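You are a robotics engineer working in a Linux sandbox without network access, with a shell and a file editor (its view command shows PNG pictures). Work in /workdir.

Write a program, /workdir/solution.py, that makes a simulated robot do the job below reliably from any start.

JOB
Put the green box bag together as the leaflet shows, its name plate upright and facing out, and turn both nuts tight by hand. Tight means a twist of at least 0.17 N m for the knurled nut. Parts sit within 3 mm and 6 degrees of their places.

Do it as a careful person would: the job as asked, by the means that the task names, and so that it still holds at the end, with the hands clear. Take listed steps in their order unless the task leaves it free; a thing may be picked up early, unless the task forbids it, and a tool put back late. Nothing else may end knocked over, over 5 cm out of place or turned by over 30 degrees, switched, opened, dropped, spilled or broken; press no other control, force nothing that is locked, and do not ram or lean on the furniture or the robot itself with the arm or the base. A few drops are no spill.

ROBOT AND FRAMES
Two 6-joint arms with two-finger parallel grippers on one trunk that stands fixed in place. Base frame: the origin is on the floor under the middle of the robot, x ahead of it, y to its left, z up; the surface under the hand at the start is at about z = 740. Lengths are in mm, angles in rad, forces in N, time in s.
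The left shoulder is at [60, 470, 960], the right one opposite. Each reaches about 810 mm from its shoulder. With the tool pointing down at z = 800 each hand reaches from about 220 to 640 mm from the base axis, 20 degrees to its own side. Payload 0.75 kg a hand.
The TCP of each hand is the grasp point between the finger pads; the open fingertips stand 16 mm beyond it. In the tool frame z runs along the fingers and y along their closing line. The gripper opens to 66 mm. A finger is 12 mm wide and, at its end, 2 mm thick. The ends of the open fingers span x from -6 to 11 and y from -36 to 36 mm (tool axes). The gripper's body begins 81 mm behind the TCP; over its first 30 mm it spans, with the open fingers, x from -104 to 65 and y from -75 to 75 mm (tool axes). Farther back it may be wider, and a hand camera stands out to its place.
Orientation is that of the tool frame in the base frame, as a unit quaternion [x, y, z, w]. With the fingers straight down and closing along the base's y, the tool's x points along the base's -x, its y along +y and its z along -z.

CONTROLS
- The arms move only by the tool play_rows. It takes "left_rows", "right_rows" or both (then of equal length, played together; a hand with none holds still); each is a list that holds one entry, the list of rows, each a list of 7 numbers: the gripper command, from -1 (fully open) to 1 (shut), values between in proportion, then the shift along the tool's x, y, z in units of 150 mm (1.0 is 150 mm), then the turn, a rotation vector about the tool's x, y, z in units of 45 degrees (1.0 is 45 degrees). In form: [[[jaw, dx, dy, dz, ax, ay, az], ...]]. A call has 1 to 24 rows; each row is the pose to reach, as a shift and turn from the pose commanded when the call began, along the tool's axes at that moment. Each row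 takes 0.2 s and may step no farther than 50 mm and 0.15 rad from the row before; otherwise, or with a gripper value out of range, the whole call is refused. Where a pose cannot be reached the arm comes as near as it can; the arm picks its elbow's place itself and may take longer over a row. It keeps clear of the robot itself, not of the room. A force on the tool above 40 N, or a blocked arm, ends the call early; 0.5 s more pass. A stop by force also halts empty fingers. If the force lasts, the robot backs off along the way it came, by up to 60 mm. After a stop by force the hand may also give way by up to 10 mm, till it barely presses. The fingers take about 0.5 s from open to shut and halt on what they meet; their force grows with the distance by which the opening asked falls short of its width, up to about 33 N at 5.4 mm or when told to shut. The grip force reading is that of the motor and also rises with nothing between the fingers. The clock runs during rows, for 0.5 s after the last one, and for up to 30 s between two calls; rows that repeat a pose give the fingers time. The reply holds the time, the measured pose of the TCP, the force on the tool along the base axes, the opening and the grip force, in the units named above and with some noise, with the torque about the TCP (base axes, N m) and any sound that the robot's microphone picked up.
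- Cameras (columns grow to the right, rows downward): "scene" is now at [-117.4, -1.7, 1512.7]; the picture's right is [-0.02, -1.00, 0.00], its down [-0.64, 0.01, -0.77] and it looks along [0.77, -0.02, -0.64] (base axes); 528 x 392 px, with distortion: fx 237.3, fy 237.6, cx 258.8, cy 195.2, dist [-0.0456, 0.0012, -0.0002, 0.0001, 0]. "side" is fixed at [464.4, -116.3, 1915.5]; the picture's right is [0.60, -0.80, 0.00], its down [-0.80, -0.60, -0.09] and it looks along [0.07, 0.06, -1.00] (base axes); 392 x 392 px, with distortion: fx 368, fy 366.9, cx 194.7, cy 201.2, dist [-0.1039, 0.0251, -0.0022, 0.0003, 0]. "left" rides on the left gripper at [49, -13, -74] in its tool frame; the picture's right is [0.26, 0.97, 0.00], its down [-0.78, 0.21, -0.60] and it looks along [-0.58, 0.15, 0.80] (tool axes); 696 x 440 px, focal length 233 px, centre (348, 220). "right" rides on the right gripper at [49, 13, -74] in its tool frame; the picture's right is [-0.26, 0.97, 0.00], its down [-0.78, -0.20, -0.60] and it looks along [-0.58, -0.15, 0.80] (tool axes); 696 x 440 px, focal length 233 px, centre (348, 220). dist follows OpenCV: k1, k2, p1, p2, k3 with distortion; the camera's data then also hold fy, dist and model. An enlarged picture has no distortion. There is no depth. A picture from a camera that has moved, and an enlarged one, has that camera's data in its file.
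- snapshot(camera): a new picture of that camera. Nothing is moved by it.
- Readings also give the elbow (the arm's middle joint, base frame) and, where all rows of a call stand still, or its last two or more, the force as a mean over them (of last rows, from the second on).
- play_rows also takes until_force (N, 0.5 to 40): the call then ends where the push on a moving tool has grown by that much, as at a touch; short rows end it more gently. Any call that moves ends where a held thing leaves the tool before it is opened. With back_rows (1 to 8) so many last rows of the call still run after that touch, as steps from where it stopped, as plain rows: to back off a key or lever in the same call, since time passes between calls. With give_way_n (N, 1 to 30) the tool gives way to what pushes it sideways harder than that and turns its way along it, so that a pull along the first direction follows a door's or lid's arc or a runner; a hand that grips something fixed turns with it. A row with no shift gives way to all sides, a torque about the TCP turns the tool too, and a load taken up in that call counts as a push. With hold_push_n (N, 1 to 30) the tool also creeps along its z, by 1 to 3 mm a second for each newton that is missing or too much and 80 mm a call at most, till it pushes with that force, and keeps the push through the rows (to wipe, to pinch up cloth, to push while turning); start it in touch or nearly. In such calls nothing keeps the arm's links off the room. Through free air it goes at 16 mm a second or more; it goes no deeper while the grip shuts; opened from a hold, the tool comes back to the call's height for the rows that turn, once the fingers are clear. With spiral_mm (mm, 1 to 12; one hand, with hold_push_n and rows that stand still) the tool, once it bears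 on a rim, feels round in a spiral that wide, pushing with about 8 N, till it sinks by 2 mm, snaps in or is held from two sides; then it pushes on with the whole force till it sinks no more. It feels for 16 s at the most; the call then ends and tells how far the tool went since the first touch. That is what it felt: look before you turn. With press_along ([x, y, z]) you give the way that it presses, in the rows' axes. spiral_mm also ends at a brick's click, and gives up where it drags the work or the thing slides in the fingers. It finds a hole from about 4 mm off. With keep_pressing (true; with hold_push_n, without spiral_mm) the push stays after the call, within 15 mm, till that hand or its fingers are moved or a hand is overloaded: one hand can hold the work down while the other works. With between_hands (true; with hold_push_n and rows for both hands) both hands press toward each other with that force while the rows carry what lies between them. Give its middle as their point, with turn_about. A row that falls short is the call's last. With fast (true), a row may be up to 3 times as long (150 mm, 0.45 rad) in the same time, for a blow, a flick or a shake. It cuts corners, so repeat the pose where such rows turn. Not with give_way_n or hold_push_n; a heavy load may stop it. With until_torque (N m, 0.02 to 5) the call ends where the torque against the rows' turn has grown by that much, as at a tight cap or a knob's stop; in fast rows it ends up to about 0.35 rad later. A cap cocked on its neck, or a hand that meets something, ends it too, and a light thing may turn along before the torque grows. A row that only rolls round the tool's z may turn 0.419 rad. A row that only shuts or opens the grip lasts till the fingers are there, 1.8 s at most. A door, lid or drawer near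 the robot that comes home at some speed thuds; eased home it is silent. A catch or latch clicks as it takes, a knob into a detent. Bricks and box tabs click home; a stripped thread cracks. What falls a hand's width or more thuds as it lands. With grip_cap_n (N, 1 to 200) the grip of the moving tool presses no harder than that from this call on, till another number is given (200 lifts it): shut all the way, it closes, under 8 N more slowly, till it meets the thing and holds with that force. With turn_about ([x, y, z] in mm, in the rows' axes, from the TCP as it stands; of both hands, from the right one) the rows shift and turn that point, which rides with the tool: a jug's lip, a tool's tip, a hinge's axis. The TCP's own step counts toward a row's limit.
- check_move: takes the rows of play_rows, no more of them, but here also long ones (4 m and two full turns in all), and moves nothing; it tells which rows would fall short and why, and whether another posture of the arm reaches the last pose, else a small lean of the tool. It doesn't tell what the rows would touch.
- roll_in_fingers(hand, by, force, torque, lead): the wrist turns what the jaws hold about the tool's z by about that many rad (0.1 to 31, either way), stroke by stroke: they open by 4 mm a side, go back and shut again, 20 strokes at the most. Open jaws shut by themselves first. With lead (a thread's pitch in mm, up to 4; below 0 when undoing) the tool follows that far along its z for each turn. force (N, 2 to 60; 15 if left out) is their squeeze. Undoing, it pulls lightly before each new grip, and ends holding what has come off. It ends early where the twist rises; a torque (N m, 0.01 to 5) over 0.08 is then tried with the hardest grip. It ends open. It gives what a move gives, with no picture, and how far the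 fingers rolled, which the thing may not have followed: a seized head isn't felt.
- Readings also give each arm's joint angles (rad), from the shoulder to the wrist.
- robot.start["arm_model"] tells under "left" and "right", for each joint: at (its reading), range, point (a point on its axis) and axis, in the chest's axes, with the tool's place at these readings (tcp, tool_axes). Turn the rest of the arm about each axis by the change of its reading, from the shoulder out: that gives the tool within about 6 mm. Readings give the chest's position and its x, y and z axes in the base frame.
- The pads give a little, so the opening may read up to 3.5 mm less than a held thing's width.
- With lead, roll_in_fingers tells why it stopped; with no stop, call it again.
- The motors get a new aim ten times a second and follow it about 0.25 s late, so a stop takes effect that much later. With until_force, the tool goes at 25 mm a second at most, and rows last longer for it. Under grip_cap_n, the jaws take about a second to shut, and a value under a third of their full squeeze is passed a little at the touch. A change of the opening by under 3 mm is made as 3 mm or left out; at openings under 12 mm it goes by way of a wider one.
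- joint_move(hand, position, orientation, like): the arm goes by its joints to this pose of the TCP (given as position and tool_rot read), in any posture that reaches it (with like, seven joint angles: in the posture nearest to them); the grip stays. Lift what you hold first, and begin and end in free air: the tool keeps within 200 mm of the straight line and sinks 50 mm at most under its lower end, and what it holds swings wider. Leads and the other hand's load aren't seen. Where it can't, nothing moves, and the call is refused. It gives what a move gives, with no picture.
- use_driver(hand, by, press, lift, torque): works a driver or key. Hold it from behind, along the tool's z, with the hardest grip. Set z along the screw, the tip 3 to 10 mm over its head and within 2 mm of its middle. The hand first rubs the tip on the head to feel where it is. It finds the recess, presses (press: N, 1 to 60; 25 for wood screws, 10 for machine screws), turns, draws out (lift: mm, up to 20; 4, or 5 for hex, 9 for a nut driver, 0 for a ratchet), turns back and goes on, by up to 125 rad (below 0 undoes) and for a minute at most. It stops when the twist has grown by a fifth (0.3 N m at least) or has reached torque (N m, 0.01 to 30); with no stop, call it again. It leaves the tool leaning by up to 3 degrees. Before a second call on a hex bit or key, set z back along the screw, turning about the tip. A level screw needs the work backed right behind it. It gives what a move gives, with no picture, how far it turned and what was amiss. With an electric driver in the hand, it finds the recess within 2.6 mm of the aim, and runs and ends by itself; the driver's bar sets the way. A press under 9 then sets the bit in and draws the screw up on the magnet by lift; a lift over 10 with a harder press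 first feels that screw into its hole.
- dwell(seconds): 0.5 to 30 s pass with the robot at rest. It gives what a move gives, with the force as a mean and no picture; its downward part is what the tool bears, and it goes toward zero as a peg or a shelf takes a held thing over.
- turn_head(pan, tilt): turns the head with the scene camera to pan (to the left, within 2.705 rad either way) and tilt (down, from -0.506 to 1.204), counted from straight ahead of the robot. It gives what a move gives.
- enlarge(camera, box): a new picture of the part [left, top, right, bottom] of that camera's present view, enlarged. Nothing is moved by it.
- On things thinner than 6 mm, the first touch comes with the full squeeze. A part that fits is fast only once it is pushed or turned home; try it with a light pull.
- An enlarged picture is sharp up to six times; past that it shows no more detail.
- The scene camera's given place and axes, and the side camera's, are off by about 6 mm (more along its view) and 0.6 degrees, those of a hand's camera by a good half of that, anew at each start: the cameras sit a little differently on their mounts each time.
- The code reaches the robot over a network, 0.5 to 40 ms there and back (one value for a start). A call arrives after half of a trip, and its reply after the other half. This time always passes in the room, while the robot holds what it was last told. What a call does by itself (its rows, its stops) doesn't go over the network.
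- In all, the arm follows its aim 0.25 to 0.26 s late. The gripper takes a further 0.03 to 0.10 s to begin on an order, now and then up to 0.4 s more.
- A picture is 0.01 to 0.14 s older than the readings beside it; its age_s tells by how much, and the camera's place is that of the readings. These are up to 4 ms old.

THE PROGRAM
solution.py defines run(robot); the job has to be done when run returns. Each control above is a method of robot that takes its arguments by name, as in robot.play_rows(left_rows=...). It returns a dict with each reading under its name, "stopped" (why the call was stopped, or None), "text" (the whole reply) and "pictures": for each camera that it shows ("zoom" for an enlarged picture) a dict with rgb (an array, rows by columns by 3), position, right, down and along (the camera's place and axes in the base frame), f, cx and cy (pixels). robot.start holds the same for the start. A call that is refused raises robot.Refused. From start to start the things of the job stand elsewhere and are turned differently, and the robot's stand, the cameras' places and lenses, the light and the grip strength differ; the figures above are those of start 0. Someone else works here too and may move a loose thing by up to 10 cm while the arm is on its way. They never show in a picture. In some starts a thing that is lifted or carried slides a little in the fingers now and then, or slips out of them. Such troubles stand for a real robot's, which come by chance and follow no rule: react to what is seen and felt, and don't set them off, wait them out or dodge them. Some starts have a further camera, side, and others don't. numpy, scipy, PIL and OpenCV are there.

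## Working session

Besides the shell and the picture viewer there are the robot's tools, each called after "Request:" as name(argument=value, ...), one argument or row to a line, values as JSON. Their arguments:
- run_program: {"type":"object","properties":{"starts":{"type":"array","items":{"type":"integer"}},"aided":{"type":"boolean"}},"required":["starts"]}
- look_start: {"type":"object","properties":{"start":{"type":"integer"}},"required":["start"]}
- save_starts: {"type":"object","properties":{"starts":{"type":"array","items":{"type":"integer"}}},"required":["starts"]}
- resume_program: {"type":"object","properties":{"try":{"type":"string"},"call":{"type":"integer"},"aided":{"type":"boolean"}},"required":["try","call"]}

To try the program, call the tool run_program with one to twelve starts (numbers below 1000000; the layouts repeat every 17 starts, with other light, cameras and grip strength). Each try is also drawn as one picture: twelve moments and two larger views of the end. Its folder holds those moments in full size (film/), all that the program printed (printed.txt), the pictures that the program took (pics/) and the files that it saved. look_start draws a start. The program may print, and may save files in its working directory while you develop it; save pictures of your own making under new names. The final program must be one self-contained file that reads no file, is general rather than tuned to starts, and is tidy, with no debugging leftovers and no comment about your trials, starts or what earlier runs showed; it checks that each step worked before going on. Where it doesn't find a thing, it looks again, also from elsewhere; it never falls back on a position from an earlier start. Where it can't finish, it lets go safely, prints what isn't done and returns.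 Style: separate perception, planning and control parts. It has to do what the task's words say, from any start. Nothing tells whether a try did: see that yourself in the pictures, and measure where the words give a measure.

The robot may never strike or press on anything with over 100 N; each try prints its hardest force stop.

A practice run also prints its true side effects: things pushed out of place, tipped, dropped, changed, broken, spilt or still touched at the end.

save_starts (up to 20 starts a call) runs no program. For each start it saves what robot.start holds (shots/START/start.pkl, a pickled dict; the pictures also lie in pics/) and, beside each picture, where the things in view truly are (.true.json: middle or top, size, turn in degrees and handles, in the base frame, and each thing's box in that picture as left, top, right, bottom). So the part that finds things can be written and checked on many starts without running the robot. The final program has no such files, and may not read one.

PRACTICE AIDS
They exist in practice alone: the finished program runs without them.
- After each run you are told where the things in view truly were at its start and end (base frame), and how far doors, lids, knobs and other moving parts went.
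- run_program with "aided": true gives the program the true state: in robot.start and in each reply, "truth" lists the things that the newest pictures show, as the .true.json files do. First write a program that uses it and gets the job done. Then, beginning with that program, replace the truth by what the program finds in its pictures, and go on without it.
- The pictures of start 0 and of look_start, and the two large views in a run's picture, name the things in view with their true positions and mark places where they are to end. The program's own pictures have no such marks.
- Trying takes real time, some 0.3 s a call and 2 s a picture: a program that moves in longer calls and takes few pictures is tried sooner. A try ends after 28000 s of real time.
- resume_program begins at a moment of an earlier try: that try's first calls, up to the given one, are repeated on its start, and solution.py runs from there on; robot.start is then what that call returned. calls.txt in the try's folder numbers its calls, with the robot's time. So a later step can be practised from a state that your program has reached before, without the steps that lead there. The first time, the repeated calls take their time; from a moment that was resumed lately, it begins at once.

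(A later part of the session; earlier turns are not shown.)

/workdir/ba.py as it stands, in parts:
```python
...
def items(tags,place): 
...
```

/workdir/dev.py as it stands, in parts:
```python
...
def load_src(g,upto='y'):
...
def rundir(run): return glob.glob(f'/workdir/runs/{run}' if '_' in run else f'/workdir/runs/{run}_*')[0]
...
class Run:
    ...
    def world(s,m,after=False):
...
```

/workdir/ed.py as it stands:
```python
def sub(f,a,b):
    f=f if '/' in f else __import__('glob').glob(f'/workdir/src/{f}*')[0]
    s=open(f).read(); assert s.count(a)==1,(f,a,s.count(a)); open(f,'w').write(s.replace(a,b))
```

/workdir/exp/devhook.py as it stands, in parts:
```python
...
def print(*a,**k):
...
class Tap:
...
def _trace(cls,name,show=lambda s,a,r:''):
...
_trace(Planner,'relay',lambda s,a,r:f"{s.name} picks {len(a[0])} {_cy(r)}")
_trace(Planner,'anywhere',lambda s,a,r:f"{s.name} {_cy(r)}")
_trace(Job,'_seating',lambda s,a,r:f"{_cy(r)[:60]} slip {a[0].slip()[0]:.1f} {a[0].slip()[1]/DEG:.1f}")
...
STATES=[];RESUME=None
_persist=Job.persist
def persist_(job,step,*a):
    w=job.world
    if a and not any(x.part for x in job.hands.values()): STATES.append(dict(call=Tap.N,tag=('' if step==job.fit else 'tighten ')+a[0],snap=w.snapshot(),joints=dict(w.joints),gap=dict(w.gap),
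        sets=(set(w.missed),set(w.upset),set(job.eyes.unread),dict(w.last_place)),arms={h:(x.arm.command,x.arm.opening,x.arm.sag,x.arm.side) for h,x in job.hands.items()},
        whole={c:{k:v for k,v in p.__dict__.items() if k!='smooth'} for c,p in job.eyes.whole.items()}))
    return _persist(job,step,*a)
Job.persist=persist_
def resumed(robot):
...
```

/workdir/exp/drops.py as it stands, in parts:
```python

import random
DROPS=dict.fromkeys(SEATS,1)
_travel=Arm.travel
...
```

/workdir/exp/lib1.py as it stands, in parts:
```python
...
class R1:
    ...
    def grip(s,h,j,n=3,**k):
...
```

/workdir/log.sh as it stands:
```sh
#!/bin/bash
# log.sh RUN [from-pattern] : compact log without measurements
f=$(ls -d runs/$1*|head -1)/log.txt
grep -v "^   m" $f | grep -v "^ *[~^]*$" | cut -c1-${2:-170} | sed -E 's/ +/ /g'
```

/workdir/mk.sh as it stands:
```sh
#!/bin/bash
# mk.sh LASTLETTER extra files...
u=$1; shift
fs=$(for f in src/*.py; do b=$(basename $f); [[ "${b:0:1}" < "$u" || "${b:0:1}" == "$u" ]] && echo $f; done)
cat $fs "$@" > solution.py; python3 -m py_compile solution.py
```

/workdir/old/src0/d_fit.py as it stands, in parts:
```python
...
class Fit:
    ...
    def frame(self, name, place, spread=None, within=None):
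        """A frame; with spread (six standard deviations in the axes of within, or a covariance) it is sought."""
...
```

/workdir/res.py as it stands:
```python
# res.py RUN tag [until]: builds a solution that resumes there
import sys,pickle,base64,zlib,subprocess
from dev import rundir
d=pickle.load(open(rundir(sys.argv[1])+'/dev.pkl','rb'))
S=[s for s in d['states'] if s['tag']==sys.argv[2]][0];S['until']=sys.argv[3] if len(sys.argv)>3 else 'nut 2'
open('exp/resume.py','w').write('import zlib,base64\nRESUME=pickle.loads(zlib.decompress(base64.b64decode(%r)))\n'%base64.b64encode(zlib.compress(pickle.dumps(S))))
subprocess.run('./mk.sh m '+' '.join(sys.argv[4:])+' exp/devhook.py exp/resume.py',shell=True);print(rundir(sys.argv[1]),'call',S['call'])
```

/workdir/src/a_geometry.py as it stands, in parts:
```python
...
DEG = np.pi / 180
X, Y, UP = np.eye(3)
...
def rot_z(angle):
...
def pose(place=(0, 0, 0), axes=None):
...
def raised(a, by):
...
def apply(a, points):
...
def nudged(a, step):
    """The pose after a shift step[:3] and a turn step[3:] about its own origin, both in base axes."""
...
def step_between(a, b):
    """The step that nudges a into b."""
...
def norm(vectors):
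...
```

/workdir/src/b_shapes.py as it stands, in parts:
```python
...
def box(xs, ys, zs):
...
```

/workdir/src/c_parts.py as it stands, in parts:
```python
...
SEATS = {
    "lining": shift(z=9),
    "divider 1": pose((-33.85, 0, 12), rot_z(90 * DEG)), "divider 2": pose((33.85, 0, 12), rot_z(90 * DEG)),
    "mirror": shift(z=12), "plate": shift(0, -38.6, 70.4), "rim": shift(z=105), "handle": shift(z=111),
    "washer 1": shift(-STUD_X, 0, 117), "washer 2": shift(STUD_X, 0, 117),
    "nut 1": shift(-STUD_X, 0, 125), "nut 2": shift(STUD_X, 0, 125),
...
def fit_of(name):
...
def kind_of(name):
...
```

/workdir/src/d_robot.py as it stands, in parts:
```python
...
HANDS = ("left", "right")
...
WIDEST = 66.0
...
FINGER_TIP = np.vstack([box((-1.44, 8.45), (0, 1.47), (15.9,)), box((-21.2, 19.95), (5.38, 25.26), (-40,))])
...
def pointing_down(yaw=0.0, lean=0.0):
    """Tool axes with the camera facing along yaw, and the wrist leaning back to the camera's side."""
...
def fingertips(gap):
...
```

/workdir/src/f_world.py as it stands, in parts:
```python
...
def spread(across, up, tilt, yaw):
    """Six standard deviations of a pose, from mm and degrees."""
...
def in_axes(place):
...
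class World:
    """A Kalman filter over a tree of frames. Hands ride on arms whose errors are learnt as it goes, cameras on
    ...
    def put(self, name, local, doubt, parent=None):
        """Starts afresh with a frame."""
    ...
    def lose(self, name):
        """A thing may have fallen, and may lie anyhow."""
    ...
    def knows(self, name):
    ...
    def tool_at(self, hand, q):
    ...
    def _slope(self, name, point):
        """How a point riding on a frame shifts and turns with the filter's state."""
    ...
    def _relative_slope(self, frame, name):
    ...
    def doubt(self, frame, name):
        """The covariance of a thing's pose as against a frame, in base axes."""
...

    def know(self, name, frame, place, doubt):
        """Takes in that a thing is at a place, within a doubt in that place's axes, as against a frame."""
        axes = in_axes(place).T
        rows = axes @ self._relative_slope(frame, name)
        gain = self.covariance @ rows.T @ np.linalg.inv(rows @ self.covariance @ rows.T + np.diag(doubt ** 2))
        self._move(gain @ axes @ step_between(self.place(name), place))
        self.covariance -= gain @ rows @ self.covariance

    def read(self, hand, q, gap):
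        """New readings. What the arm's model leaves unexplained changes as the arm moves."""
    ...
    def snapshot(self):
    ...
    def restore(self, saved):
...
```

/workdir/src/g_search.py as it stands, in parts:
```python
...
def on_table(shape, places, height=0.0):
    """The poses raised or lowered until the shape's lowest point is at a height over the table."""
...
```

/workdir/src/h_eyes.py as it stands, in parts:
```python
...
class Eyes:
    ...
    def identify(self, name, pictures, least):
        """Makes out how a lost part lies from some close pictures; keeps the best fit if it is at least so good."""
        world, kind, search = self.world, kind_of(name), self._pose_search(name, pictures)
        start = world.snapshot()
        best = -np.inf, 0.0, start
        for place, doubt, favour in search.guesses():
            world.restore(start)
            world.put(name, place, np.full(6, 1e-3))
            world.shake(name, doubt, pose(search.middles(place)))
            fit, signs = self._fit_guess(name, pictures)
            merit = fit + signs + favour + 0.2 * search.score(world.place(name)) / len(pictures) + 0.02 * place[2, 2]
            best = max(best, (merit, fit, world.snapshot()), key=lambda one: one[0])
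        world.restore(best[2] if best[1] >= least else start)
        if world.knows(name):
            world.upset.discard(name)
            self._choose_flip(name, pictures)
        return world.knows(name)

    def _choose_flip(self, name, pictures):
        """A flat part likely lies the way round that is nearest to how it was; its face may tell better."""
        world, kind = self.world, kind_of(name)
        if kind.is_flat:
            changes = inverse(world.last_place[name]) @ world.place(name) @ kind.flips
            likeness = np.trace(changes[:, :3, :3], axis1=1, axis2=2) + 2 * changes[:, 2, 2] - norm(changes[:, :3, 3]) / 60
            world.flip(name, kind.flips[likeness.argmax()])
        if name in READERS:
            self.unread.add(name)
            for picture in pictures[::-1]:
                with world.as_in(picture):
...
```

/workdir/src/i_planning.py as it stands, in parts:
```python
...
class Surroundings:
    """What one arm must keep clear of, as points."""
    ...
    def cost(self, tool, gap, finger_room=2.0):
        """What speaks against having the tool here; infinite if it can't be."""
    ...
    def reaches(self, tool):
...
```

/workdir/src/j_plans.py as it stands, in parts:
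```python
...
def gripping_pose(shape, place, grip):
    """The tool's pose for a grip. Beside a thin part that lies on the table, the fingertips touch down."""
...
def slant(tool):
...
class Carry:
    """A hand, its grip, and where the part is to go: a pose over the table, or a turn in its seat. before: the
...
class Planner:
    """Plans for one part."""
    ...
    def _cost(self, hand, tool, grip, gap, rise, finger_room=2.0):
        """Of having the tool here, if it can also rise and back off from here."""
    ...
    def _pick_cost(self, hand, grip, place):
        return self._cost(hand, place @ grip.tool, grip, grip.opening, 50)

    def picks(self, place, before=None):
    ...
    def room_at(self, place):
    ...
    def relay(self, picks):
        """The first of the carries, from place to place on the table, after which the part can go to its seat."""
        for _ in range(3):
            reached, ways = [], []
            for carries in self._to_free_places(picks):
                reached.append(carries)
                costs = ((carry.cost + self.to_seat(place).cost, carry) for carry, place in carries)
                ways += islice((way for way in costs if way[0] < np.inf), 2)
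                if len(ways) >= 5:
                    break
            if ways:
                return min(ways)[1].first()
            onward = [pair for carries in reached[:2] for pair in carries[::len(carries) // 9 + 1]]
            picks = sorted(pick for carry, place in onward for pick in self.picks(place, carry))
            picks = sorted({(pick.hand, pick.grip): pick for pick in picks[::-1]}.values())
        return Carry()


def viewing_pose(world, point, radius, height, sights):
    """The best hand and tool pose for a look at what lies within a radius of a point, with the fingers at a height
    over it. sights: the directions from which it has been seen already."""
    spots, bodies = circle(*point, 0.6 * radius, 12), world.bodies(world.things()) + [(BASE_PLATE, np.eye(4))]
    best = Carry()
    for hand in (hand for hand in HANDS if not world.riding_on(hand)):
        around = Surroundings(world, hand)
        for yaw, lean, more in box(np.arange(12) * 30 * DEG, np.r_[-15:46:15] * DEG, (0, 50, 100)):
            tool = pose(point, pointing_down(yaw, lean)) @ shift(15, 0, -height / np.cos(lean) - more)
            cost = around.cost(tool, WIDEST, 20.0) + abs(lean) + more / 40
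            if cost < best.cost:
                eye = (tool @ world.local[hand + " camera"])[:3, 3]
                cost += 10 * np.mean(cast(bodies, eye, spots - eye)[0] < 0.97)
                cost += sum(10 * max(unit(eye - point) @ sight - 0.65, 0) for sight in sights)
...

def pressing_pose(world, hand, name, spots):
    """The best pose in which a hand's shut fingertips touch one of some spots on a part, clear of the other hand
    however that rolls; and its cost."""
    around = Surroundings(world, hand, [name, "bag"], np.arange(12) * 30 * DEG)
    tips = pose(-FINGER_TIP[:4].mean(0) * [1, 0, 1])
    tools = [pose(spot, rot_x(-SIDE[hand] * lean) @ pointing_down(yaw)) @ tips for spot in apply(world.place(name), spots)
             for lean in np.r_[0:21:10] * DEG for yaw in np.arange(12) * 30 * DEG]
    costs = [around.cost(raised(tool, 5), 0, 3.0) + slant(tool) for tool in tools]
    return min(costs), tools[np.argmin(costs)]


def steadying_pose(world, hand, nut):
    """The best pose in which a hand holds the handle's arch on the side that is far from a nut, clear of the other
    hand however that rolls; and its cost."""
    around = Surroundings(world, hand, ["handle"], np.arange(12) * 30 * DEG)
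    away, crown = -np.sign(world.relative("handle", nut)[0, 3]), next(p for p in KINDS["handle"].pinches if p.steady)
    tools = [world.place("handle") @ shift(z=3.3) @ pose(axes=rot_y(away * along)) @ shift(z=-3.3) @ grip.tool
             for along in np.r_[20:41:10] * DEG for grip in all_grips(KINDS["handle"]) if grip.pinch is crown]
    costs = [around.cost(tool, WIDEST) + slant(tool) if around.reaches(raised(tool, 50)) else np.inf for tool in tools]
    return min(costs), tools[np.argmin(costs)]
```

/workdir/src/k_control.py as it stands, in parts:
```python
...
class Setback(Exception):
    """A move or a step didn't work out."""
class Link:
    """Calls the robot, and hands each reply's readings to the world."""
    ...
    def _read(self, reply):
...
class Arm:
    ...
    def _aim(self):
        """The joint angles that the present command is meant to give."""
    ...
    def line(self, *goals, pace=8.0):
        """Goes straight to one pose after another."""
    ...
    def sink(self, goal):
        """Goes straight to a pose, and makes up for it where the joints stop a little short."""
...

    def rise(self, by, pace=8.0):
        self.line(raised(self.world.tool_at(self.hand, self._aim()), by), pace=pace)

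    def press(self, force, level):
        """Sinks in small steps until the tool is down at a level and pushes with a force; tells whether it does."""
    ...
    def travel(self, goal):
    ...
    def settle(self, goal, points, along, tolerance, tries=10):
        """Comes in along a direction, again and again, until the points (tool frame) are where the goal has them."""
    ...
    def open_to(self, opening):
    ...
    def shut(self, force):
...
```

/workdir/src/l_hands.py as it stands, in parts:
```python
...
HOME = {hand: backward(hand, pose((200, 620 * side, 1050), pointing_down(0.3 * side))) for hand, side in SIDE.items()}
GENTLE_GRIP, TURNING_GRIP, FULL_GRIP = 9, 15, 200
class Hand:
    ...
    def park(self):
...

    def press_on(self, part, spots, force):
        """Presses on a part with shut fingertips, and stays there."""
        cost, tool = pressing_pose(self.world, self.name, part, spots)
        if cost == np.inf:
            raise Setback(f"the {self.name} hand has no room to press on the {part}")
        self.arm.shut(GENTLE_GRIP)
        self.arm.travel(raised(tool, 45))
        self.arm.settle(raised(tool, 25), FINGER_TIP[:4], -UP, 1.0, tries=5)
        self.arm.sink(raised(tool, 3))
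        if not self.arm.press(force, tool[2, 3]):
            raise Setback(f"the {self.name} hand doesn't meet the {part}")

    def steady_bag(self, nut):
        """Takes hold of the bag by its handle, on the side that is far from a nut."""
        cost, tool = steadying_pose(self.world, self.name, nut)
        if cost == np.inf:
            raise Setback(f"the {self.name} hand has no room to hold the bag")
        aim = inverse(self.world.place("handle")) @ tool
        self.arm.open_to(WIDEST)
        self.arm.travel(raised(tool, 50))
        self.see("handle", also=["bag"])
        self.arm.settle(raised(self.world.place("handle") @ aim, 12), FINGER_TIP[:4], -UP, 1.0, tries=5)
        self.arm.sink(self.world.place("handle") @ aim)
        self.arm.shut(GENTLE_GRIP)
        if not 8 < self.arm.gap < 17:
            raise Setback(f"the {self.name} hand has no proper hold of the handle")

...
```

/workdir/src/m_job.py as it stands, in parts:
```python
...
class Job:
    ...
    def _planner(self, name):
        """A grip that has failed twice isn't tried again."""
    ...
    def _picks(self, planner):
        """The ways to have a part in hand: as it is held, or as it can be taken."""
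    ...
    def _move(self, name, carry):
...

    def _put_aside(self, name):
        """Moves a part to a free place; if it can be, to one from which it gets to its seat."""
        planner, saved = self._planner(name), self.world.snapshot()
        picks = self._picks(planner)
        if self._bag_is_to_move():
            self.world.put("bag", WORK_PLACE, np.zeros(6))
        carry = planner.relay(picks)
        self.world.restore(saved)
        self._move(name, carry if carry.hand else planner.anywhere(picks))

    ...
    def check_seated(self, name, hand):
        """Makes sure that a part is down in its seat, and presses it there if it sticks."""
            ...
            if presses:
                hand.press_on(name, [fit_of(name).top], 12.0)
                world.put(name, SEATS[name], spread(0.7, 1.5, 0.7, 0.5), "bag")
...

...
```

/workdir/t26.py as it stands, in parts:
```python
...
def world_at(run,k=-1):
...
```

```bash
cd /workdir && cat src/a_geometry.py | sed -n 1,102p && cat t25.py
```

```text
from contextlib import contextmanager
from copy import copy
from functools import lru_cache
from itertools import islice

import numpy as np
import cv2
from scipy.spatial import ConvexHull
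from scipy.spatial.transform import Rotation

# =============================================================================
# Geometry: poses are 4 x 4 matrices, lengths in mm, angles in rad
# =============================================================================

DEG = np.pi / 180
X, Y, UP = np.eye(3)


def turn(vector):
    return cv2.Rodrigues(np.asarray(vector, float))[0]


def rot_x(angle):
    return turn([angle, 0, 0])


def rot_y(angle):
    return turn([0, angle, 0])


def rot_z(angle):
    return turn([0, 0, angle])


def turn_vector(matrix):
    return Rotation.from_matrix(matrix).as_rotvec()


def pose(place=(0, 0, 0), axes=None):
    result = np.eye(4)
    result[:3, 3] = place
    if axes is not None:
        result[:3, :3] = axes
    return result


def shift(x=0.0, y=0.0, z=0.0):
    return pose((x, y, z))


def raised(a, by):
    return shift(z=by) @ a


def backed(tool, by):
    return tool @ shift(z=-by)


def inverse(a):
    return pose(-a[:3, :3].T @ a[:3, 3], a[:3, :3].T)


def apply(a, points):
    return np.asarray(points, float) @ a[:3, :3].T + a[:3, 3]


def nudged(a, step):
    """The pose after a shift step[:3] and a turn step[3:] about its own origin, both in base axes."""
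    return pose(a[:3, 3] + step[:3], turn(step[3:]) @ a[:3, :3])


def step_between(a, b):
    """The step that nudges a into b."""
    return np.r_[b[:3, 3] - a[:3, 3], turn_vector(b[:3, :3] @ a[:3, :3].T)]


def yaw_of(a):
    return np.arctan2(a[1, 0], a[0, 0])


def tilt_of(a):
    return np.arccos(np.clip(a[2, 2], -1, 1))


def is_upright(a):
    return tilt_of(a) < 3 * DEG


def wrapped(angle, period=2 * np.pi):
    return (angle + period / 2) % period - period / 2


def norm(vectors):
    return np.linalg.norm(vectors, axis=-1)


def unit(vectors):
    return vectors / (norm(vectors)[..., None] + 1e-12)


def skew(v):
    return np.array([[0, -v[2], v[1]], [v[2], 0, -v[0]], [-v[1], v[0], 0]])
# Monte-Carlo: lying poses -> can the planner get the part to its seat?
from t22 import *
rng=np.random.default_rng(int(sys.argv[1]));names=sys.argv[3:];N=int(sys.argv[2])
order=list(SEATS)
for n in names:
  n=n.replace('_',' ');kind=kind_of(n)
  for k in range(N):
    s=rng.integers(17);w=truth_world(s);start=w.place(n) if w.knows(n) else pose((450,-300,TABLE));w.local['bag']=WORK_PLACE
    for m in order[:order.index(n)]: w.put(m,SEATS[m],spread(1,1,1,1),'bag')
    for m in w.things():
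        if m in SEATS and m!=n and not w.in_bag(m) and in_work_place(m,w.place(m)): w.forget(m)
    w.put(n,start,spread(1,1,1,1));P=Planner(w,n)
    rests=[r@a for r in kind.rests[(1 if n[:3] in('div','mir','pla') else 0):] for a in kind.alike]
    while True:
        f=rng.uniform(0,1);at=start[:3,3]*f+seat_of(w,n)[:3,3]*(1-f)+rng.normal(size=3)*40;at[2]=TABLE
        r=rng.integers(len(rests));pl=pose(at,rot_z(rng.uniform(0,6.3)))@pose(-apply(rests[r],kind.shape.middle)*[1,1,0])@rests[r]
        pts=apply(pl,kind.shape.cloud)
        if P.room_at(pl)>0.5 and pts[:,0].min()>185 and not P.around['left'].cuts_in(pts[::5]): break
    w.put(n,pl,spread(1,1,1,1));t=time.time();out=[];room=P.room_at(pl)
    for hop in range(4):
        P=Planner(w,n);c=P.to_seat(w.place(n))
        if c.hand: out.append('SEAT '+d(c));break
        pk=P.picks(w.place(n))
        if not pk: out.append('NOPICK');break
        c=P.relay(pk)
        if not c.hand: out.append('NOPLACE');break
        g=c.goal;rs=[r_@a for r_ in kind.rests for a in kind.alike];rest=max(rs,key=lambda r_:r_[2,:3]@g[2,:3])
        ax=np.cross(g[:3,:3]@rest[2,:3],UP);fin=on_table(kind.shape,pose(g[:3,3],turn(unit(ax)*np.arcsin(min(norm(ax),1)))@g[:3,:3]))
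        out.append(f"{d(c)}{c.grip.pinch.frame[:3,3].astype(int)}>{g[:2,3].astype(int)} tilt {tilt_of(g)/DEG:.0f}/{tilt_of(fin)/DEG:.0f}");w.put(n,fin,spread(1,1,1,1))
    print(n,'L',s,at[:2].astype(int),f'tilt {tilt_of(pl)/DEG:.0f} room {room:.0f} {time.time()-t:.0f}s',' | '.join(out),flush=True)
```

```bash
cd /workdir && grep -h " press c\|press_on c" runs/*/log.txt | tail -8; grep -n "def circle\|def box" -A4 src/*.py | cut -d- -f3- | head -20
```

```text
 press c846-851 0s True [-1.0, 4.6, 16.8] q-c [ -3. -18. -10.  -1.  14.  10.]
 press c924-927 0s True [-2.7, 4.1, 15.3] q-c [ -3. -16. -10.   1.  14.  10.]
 press c1000-1006 0s True [-4.0, 6.4, 20.5] q-c [ -1. -24. -12.  -2.  18.  17.]
 press c1099-1106 0s True [-1.9, 6.2, 16.3] q-c [ -5. -15.  -8.  -0.  14.  -2.]
 press c1238-1256 0s True [-1.5, 1.5, 17.5] q-c [  1. -28. -14.   1.   9.   3.]
 press c1335-1341 0s True [-0.2, 3.8, 15.2] q-c [ -2. -22. -15.  -0.  18.  26.]
 press c1415-1422 0s True [-1.1, 1.5, 15.3] q-c [ -1. -19. -17.  -1.  18.  13.]
 press c1464-1481 0s True [-1.8, 5.5, 25.1] q-c [ -4. -40. -16.   4.  14.  10.]
src/b_shapes.py:27:def box(xs, ys, zs):
    return np.array([(x, y, z) for x in xs for y in ys for z in zs], float)


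def rounded_box(xs, ys, zs, radius):

src/b_shapes.py:40:def circle(x, y, z, radius, sides=32):
    a = np.arange(sides) * 2 * np.pi / sides
    return np.c_[x + radius * np.cos(a), y + radius * np.sin(a), np.full(sides, z)]
```

```bash
cd /workdir && PYTHONPATH=. python3 - <<'E'
from ed import sub
import re
sub('f','''    def know(self, name, frame, place, doubt):
        """Takes in that a thing is at a place, within a doubt in that place's axes, as against a frame."""
        axes = in_axes(place).T
        rows = axes @ self._relative_slope(frame, name)
        gain = self.covariance @ rows.T @ np.linalg.inv(rows @ self.covariance @ rows.T + np.diag(doubt ** 2))
        self._move(gain @ axes @ step_between(self.place(name), place))
''','''    def know(self, name, place, doubt):
        """Takes in that a thing is at a place, within a doubt."""
        rows = self._slope(name, self.place(name)[:3, 3])
        gain = self.covariance @ rows.T @ np.linalg.inv(rows @ self.covariance @ rows.T + np.diag(doubt ** 2))
        self._move(gain @ step_between(self.place(name), place))
''')
sub('h','''            world.upset.discard(name)
            self._choose_flip(name, pictures)
        return world.knows(name)
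''','''            world.upset.discard(name)
            self._choose_flip(name, pictures)
            self._bed(name)
        return world.knows(name)

    def _bed(self, name):
        """A part that is found nearly flat on the table lies right on it."""
        place, shape = self.world.place(name), kind_of(name).shape
        faces = np.vstack([place[:3, :3].T, -place[:3, :3].T])
        top = faces[faces[:, 2].argmax()]
        flat = on_table(shape, nudged(place, np.r_[0, 0, 0, np.cross(top, UP)]))
        if top[2] > np.cos(3.5 * DEG) and abs(apply(flat, shape.middle)[2] - apply(place, shape.middle)[2]) < 3:
            self.world.know(name, flat, spread(50, 0.3, 0.5, 50))
''')
sub('j','''        return self._cost(hand, place @ grip.tool, grip, grip.opening, 50)
''','''        return self._cost(hand, gripping_pose(self.kind.shape, place, grip), grip, grip.opening, 50)
''')
sub('j','''            picks = sorted({(pick.hand, pick.grip): pick for pick in picks[::-1]}.values())
        return Carry()
''','''            picks = sorted({(pick.hand, pick.grip): pick for pick in picks[::-1]}.values())
        return Carry()

    def drag(self, place):
        """How the part can be dragged by its top to where it can be taken: the hand, its pose, and the way."""
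        points = apply(place, self.kind.shape.cloud)
        aside = norm((points - apply(place, self.kind.shape.middle))[:, :2])
        spot, least = max(points[aside < aside.min() + 4], key=lambda point: point[2]), min(self.room_at(place), 8) - 1
        ways = [length * rot_z(angle) @ X for length in (40, 80, 130) for angle in np.arange(12) * 30 * DEG]
        ways = [way for way in ways if all(self.room_at(pose(way * k / 10) @ place) >= least for k in range(1, 11))]
        for way in sorted(ways, key=lambda way: norm(way) / 5 - self.room_at(pose(way) @ place)):
            if len(self.picks(pose(way) @ place)) > 2:
                touch = min(pressing_pose(self.world, hand, self.name, spot, way) for hand in HANDS)
                if touch.hand:
                    return touch.hand, touch.goal, way
        return None, None, None
''')
s=open('src/j_plans.py').read()
a=s.index('def pressing_pose');b=s.index('def steadying_pose')
s=s[:a]+'''def pressing_pose(world, hand, name, spot, way=np.zeros(3)):
    """The best pose in which a hand's shut fingertips touch a spot on a part, and can go a way with it."""
    around, best = Surroundings(world, hand, [name]), Carry()
    for yaw, lean, _ in box(np.arange(12) * 30 * DEG, np.r_[-45:46:15] * DEG, (0,)):
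        tool = pose(spot, pointing_down(yaw, lean)) @ pose(-fingertips(0).mean(0))
        tool = raised(tool, spot[2] - apply(tool, fingertips(0))[:, 2].min())
        stops = [pose(share * way + rise * UP) @ tool for share, rise in ((0, 45), (0, 4), (0.5, 4), (1, 4), (1, 45))]
        if all(around.reaches(stop) for stop in stops):
            best = min(best, Carry(5 * abs(lean) + sum(around.cost(stop, 0) for stop in stops), hand, goal=tool))
    return best


'''+s[b:]
open('src/j_plans.py','w').write(s)
sub('k','''    def rise(self, by, pace=8.0):
        self.line(raised(self.world.tool_at(self.hand, self._aim()), by), pace=pace)
''','''    def move_by(self, way, pace):
        self.line(pose(way) @ self.world.tool_at(self.hand, self._aim()), pace=pace)

    def rise(self, by, pace=8.0):
        self.move_by(by * UP, pace)
''')
s=open('src/l_hands.py').read()
a=s.index('    def press_on');b=s.index('    def steady_bag')
s=s[:a]+'''    def _point_at(self, tool):
        """Brings the shut fingertips to just above a pose."""
        self.arm.shut(GENTLE_GRIP)
        self.arm.travel(raised(tool, 45))
        self.arm.settle(raised(tool, 25), FINGER_TIP[:4], -UP, 1.0, tries=5)
        self.arm.sink(raised(tool, 3))

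    def press_on(self, part, force):
        """Presses on a part's top, and stays there."""
        touch = pressing_pose(self.world, self.name, part, apply(self.world.place(part), fit_of(part).top))
        if not touch.hand:
            raise Setback(f"the {self.name} hand has no room to press on the {part}")
        self._point_at(touch.goal)
        if not self.arm.press(force, touch.goal[2, 3]):
            raise Setback(f"the {self.name} hand doesn't meet the {part}")

    def drag(self, part, tool, way):
        """Leans lightly on a part (the arm gives about 1 mm for each newton), and drags it over the table."""
        self._point_at(tool)
        self.arm.rise(-9, 3)
        self.arm.move_by(way, 5)
        self.arm.rise(45)
        self.world.put(part, pose(way) @ self.world.place(part), spread(10, 1, 3, 10))
        self.world.lose(part)
        self.arm.open_to(WIDEST)
        self.park()

'''+s[b:]
open('src/l_hands.py','w').write(s)
sub('m','hand.press_on(name, [fit_of(name).top], 12.0)','hand.press_on(name, 12.0)')
sub('m','''        """Moves a part to a free place; if it can be, to one from which it gets to its seat."""
        planner, saved = self._planner(name), self.world.snapshot()
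        picks = self._picks(planner)
''','''        """Moves a part to a free place; if it can be, to one from which it gets to its seat."""
        planner, saved = self._planner(name), self.world.snapshot()
        picks = self._picks(planner)
        if not picks:
            return self._drag_free(planner)
''')
sub('m','''    def _put_aside(self, name):''','''    def _drag_free(self, planner):
        hand, tool, way = planner.drag(self.world.place(planner.name))
        if not hand:
            self.world.lose(planner.name)
            raise Setback(f"no way is found to get at the {planner.name}")
        self.hands[hand].drag(planner.name, tool, way)

    def _put_aside(self, name):''')
sub('exp/devhook.py',"_trace(Planner,'anywhere'","_trace(Planner,'drag',lambda s,a,r:f\"{s.name} {r[0]} {r[2]} \"+(f'slant {slant(r[1])/DEG:.0f} at {r[1][:3,3]}' if r[0] else ''))\n_trace(Arm,'move_by',lambda s,a,r:f\"{a[0]} {s.tool[:3,3]} F {s.link.last[s.hand+'_ft_force']}\")\n_trace(Planner,'anywhere'")
# record a resumable state at every locate with free hands
sub('exp/devhook.py','''def persist_(job,step,*a):
    w=job.world
    if a and not any(x.part for x in job.hands.values()): STATES.append(dict(call=Tap.N,tag=('' if step==job.fit else 'tighten ')+a[0],''','''_locate=Job.locate
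def locate_(job,name):
    _locate(job,name)
    if getattr(job,'tag',None): keep(job,job.tag)
Job.locate=locate_
def persist_(job,step,*a):
    job.tag=('' if step==job.fit else 'tighten ')+a[0] if a else None
    if a: keep(job,job.tag)
    return _persist(job,step,*a)
def keep(job,tag):
    w=job.world
    if not any(x.part for x in job.hands.values()): STATES.append(dict(call=Tap.N,tag=tag,''')
sub('exp/devhook.py','''for c,p in job.eyes.whole.items()}))
    return _persist(job,step,*a)
''','''for c,p in job.eyes.whole.items()}))
''')
open('res.py','w').write('''# res.py RUN tag|call|idN [until] [files]: builds a solution that resumes there
import sys,pickle,base64,zlib,subprocess
from dev import *
d=pickle.load(open(rundir(sys.argv[1])+'/dev.pkl','rb'));k=sys.argv[2]
if k.startswith('id'):
    load_src(globals(),'m');I=d['ids'][int(k[2:])];S=[s for s in d['states'] if s['call']<=I['call']][-1]
    w=World(np.eye(4));w.restore(I['snap']);L=Link.__new__(Link);L.world=w;w.joints=dict(S['joints']);w.gap=dict(S['gap'])
    L._read([r for n,a,r in d['log'][:I['call']+1] if 'left_joint angles' in r][-1])
    S.update(call=I['call'],snap=I['snap'],joints=w.joints,gap=w.gap,arms={h:(HOME[h],66.,*v[2:]) for h,v in S['arms'].items()})
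else: S=[s for s in d['states'] if (s['call']>=int(k) if k.isdigit() else s['tag']==k)][0]
S['until']=sys.argv[3] if len(sys.argv)>3 else 'nut 2'
open('exp/resume.py','w').write('import zlib,base64\\nRESUME=pickle.loads(zlib.decompress(base64.b64decode(%r)))\\n'%base64.b64encode(zlib.compress(pickle.dumps(S))))
subprocess.run('./mk.sh m exp/devhook.py '+' '.join(sys.argv[4:])+' exp/resume.py',shell=True);print(rundir(sys.argv[1]),'call',S['call'],S['tag'])
''')
E
cat > t27.py <<'E'
from t26 import *
for run in ('032_start1','032_start2','032_start5'):
    w,n,c=world_at(run);e=Eyes.__new__(Eyes);e.world=w;a=w.place(n)[:3,3];e._bed(n);P=Planner(w,n);t=time.time()
    print(run,n,a,w.place(n)[:3,3],len(P.picks(w.place(n))));h,tool,way=P.drag(w.place(n));print(h,way,slant(tool)/DEG if h else '',time.time()-t)
E
python3 t27.py; python3 res.py 032_start1 id-1 "mirror"
```

```text
032_start1 divider 2 [371.64  17.02 743.3 ] [371.13  17.08 744.55] 0
right [40.  0.  0.] 0.0 1.8719277381896973
032_start2 mirror [315.16 108.92 741.2 ] [314.94 108.86 741.94] 35
left [ 20.   -34.64   0.  ] 15.000000000000018 1.604602575302124
032_start5 plate [414.33 196.43 740.39] [413.93 196.36 741.2 ] 96
left [-40.   -69.28   0.  ] 14.999999999999995 1.6806707382202148
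/workdir/runs/032_start1 call 460 divider 2
```

Request:
resume_program(
  try="runs/032_start1",
  call=460,
)

```text
start 1: the program ran to its end; ended at 1410 s after 218 calls; force stops 0; side effects: none; picture: runs/033_start1/film.png
truly, at the start (base frame, mm): bag lining middle [583.0, 114.0, 788.0], turned -83.0 degrees; divider middle [475.0, 372.0, 791.0], turned -100.0 degrees; divider middle [462.0, 305.0, 791.0], turned -100.0 degrees; mirror panel middle [449.0, 234.0, 790.0], turned -100.0 degrees; name plate middle [437.0, 167.0, 762.0], turned -100.0 degrees; bag rim middle [448.0, -338.0, 757.0], turned -90.0 degrees; bag handle middle [596.0, -385.0, 776.0], turned -54.0 degrees; leather washer middle [280.0, -220.0, 744.0], turned -94.0 degrees; leather washer middle [655.0, -176.0, 744.0], turned -83.0 degrees; knurled nut middle [329.0, 106.0, 751.0], turned -43.0 degrees; knurled nut middle [254.0, 134.0, 751.0], turned 4.0 degrees; box bag middle [466.0, -50.0, 807.0], turned -90.0 degrees; panel holder middle [456.0, 272.0, 752.0], turned -100.0 degrees; rim rest middle [448.0, -338.0, 747.0], turned -90.0 degrees
truly, at the end (base frame, mm): bag lining middle [261.0, 11.0, 797.0], turned -90.0 degrees; divider middle [261.0, 45.0, 798.0], turned 1.0 degrees; divider middle [262.0, -23.0, 798.0], turned 0.0 degrees; mirror panel middle [262.0, 11.0, 797.0], turned -90.0 degrees; name plate middle [430.0, 169.0, 762.0], turned -100.0 degrees; bag rim middle [448.0, -338.0, 757.0], turned -90.0 degrees; bag handle middle [596.0, -385.0, 776.0], turned -54.0 degrees; leather washer middle [280.0, -220.0, 744.0], turned -94.0 degrees; leather washer middle [655.0, -176.0, 744.0], turned -83.0 degrees; knurled nut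 middle [358.0, 252.0, 751.0], turned 30.0 degrees; knurled nut middle [329.0, -273.0, 751.0], turned 64.0 degrees
Setback: the left arm was stopped: stopped in row 8 (left hand): the held thing left the tool; the commanded pose is now the measured one
```

```bash
cd /workdir && ./log.sh 033_start1 200 | grep -v "settle\|_sinks_to\|review_table\|_height_in" | tail -60
```

```text
 drag c463-463 2s divider 2 right [40. 0. 0.] slant 0 at [364.73 -24.3 764.79]
 move_by c469-470 0s [-0. -0. -9.] [364.3 -23.07 766.67] F [-3.5, -5.3, 13.9]
 move_by c470-471 0s [40. 0. 0.] [390.91 -11.45 766.45] F [-7.9, -4.8, 11.0]
 move_by c471-472 0s [ 0. 0. 45.] [405.25 -26.11 798.77] F [0.6, 0.9, -1.7]
 likely_spots c492-492 2s divider 2 near [412. 17. 743.] [[389.0, -15.0, 746.0]]
 READ divider 2 left camera c 502 [0] True
 identify c505-505 4s divider 2 True [398. 30. 745.] tilt 90 yaw 168 unread {'divider 1'} m2.13 e0.93 t90 | m2.13 e0.93 t90 | m2.10 e0.90 t90
 relay c505-505 4s divider 2 picks 57 left lean 10 pinch [ 0. -2. 10.] w54.2 cost 5.5 goal [388. 424. 746.] tilt 90 yaw 150
 take c505-517 0s divider 2 left lean 10 gap 52.4 off [ 0.28 0.08 -0.41 0.57 0.39 0.34]
 set_down c517-524 1s left F [0.2, 0.7, -2.1]
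 likely_spots c542-542 2s divider 2 near [389. 424. 746.] [[366.0, 384.0, 746.0]]
 READ divider 2 left camera c 552 [0] True
 identify c555-555 3s divider 2 True [389. 423. 745.] tilt 90 yaw 150 unread {'divider 1'} m2.15 e0.95 t90 | m2.15 e0.95 t90 | m2.15 e0.94 t90
 take c555-568 0s divider 2 left lean 45 gap 52.4 off [-1.1 -0.34 0.28 0.23 0.16 0.27]
== _seating c568-568 0s left lean 45 pinch [ 0. -2. 80.] w54.2 cost 6.2 goal [0. 0. slip 1.3 0.4
 _engage c571-580 1s True height 79.2
== fit c460-591 36s ('divider 2',) t=744 clock 1231.9 [ 0.42 0.12 -0.16 0.03 0.16 0.03]
 STOP 606 play_rows stopped in row 8 (left hand): the held thing left the tool; the commanded pose is now the measured one
Setback: the left arm was stopped: stopped in row 8 (left hand): the held thing left the tool; the commanded pose is now the measured one
 likely_spots c629-629 2s mirror near [453. 229. 777.] [[454.0, 223.0, 789.0]]
 identify c640-640 4s mirror True [453. 225. 745.] tilt 2 yaw -100 unread {'divider 1'} m2.10 e0.98 t2 | m2.10 e0.98 t2 | m2.10 e0.98 t2
 take c640-652 1s mirror left lean 0 gap 3.8 off [ 0.67 0.45 -3.39 -0.37 0.05 -0.38]
== _seating c652-652 0s left lean 0 pinch [ 0. 0. 78.] w4.9 cost 0.0 goal [0. 0. 0. slip 3.4 0.5
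 _engage c655-667 1s True height 76.3
== fit c613-678 14s ('mirror',) t=891 clock 1409.8 [ 0.79 0.36 0.35 -0.39 0.39 0.04]
```

```bash
cd /workdir && PYTHONPATH=. python3 - <<'E'
from ed import sub
sub('l','''        """Leans lightly on a part (the arm gives about 1 mm for each newton), and drags it over the table."""
        self._point_at(tool)
        self.arm.rise(-9, 3)''','''        """Leans lightly on a part (the arm gives by itself), and drags it over the table."""
        self._point_at(tool)
        self.arm.rise(-7, 3)''')
sub('exp/drops.py','DROPS=dict.fromkeys(SEATS,1)','DROPS=dict.fromkeys(list(SEATS)[4:],1)')
E
./mk.sh m exp/devhook.py exp/drops.py
```

```text
(no output)
```

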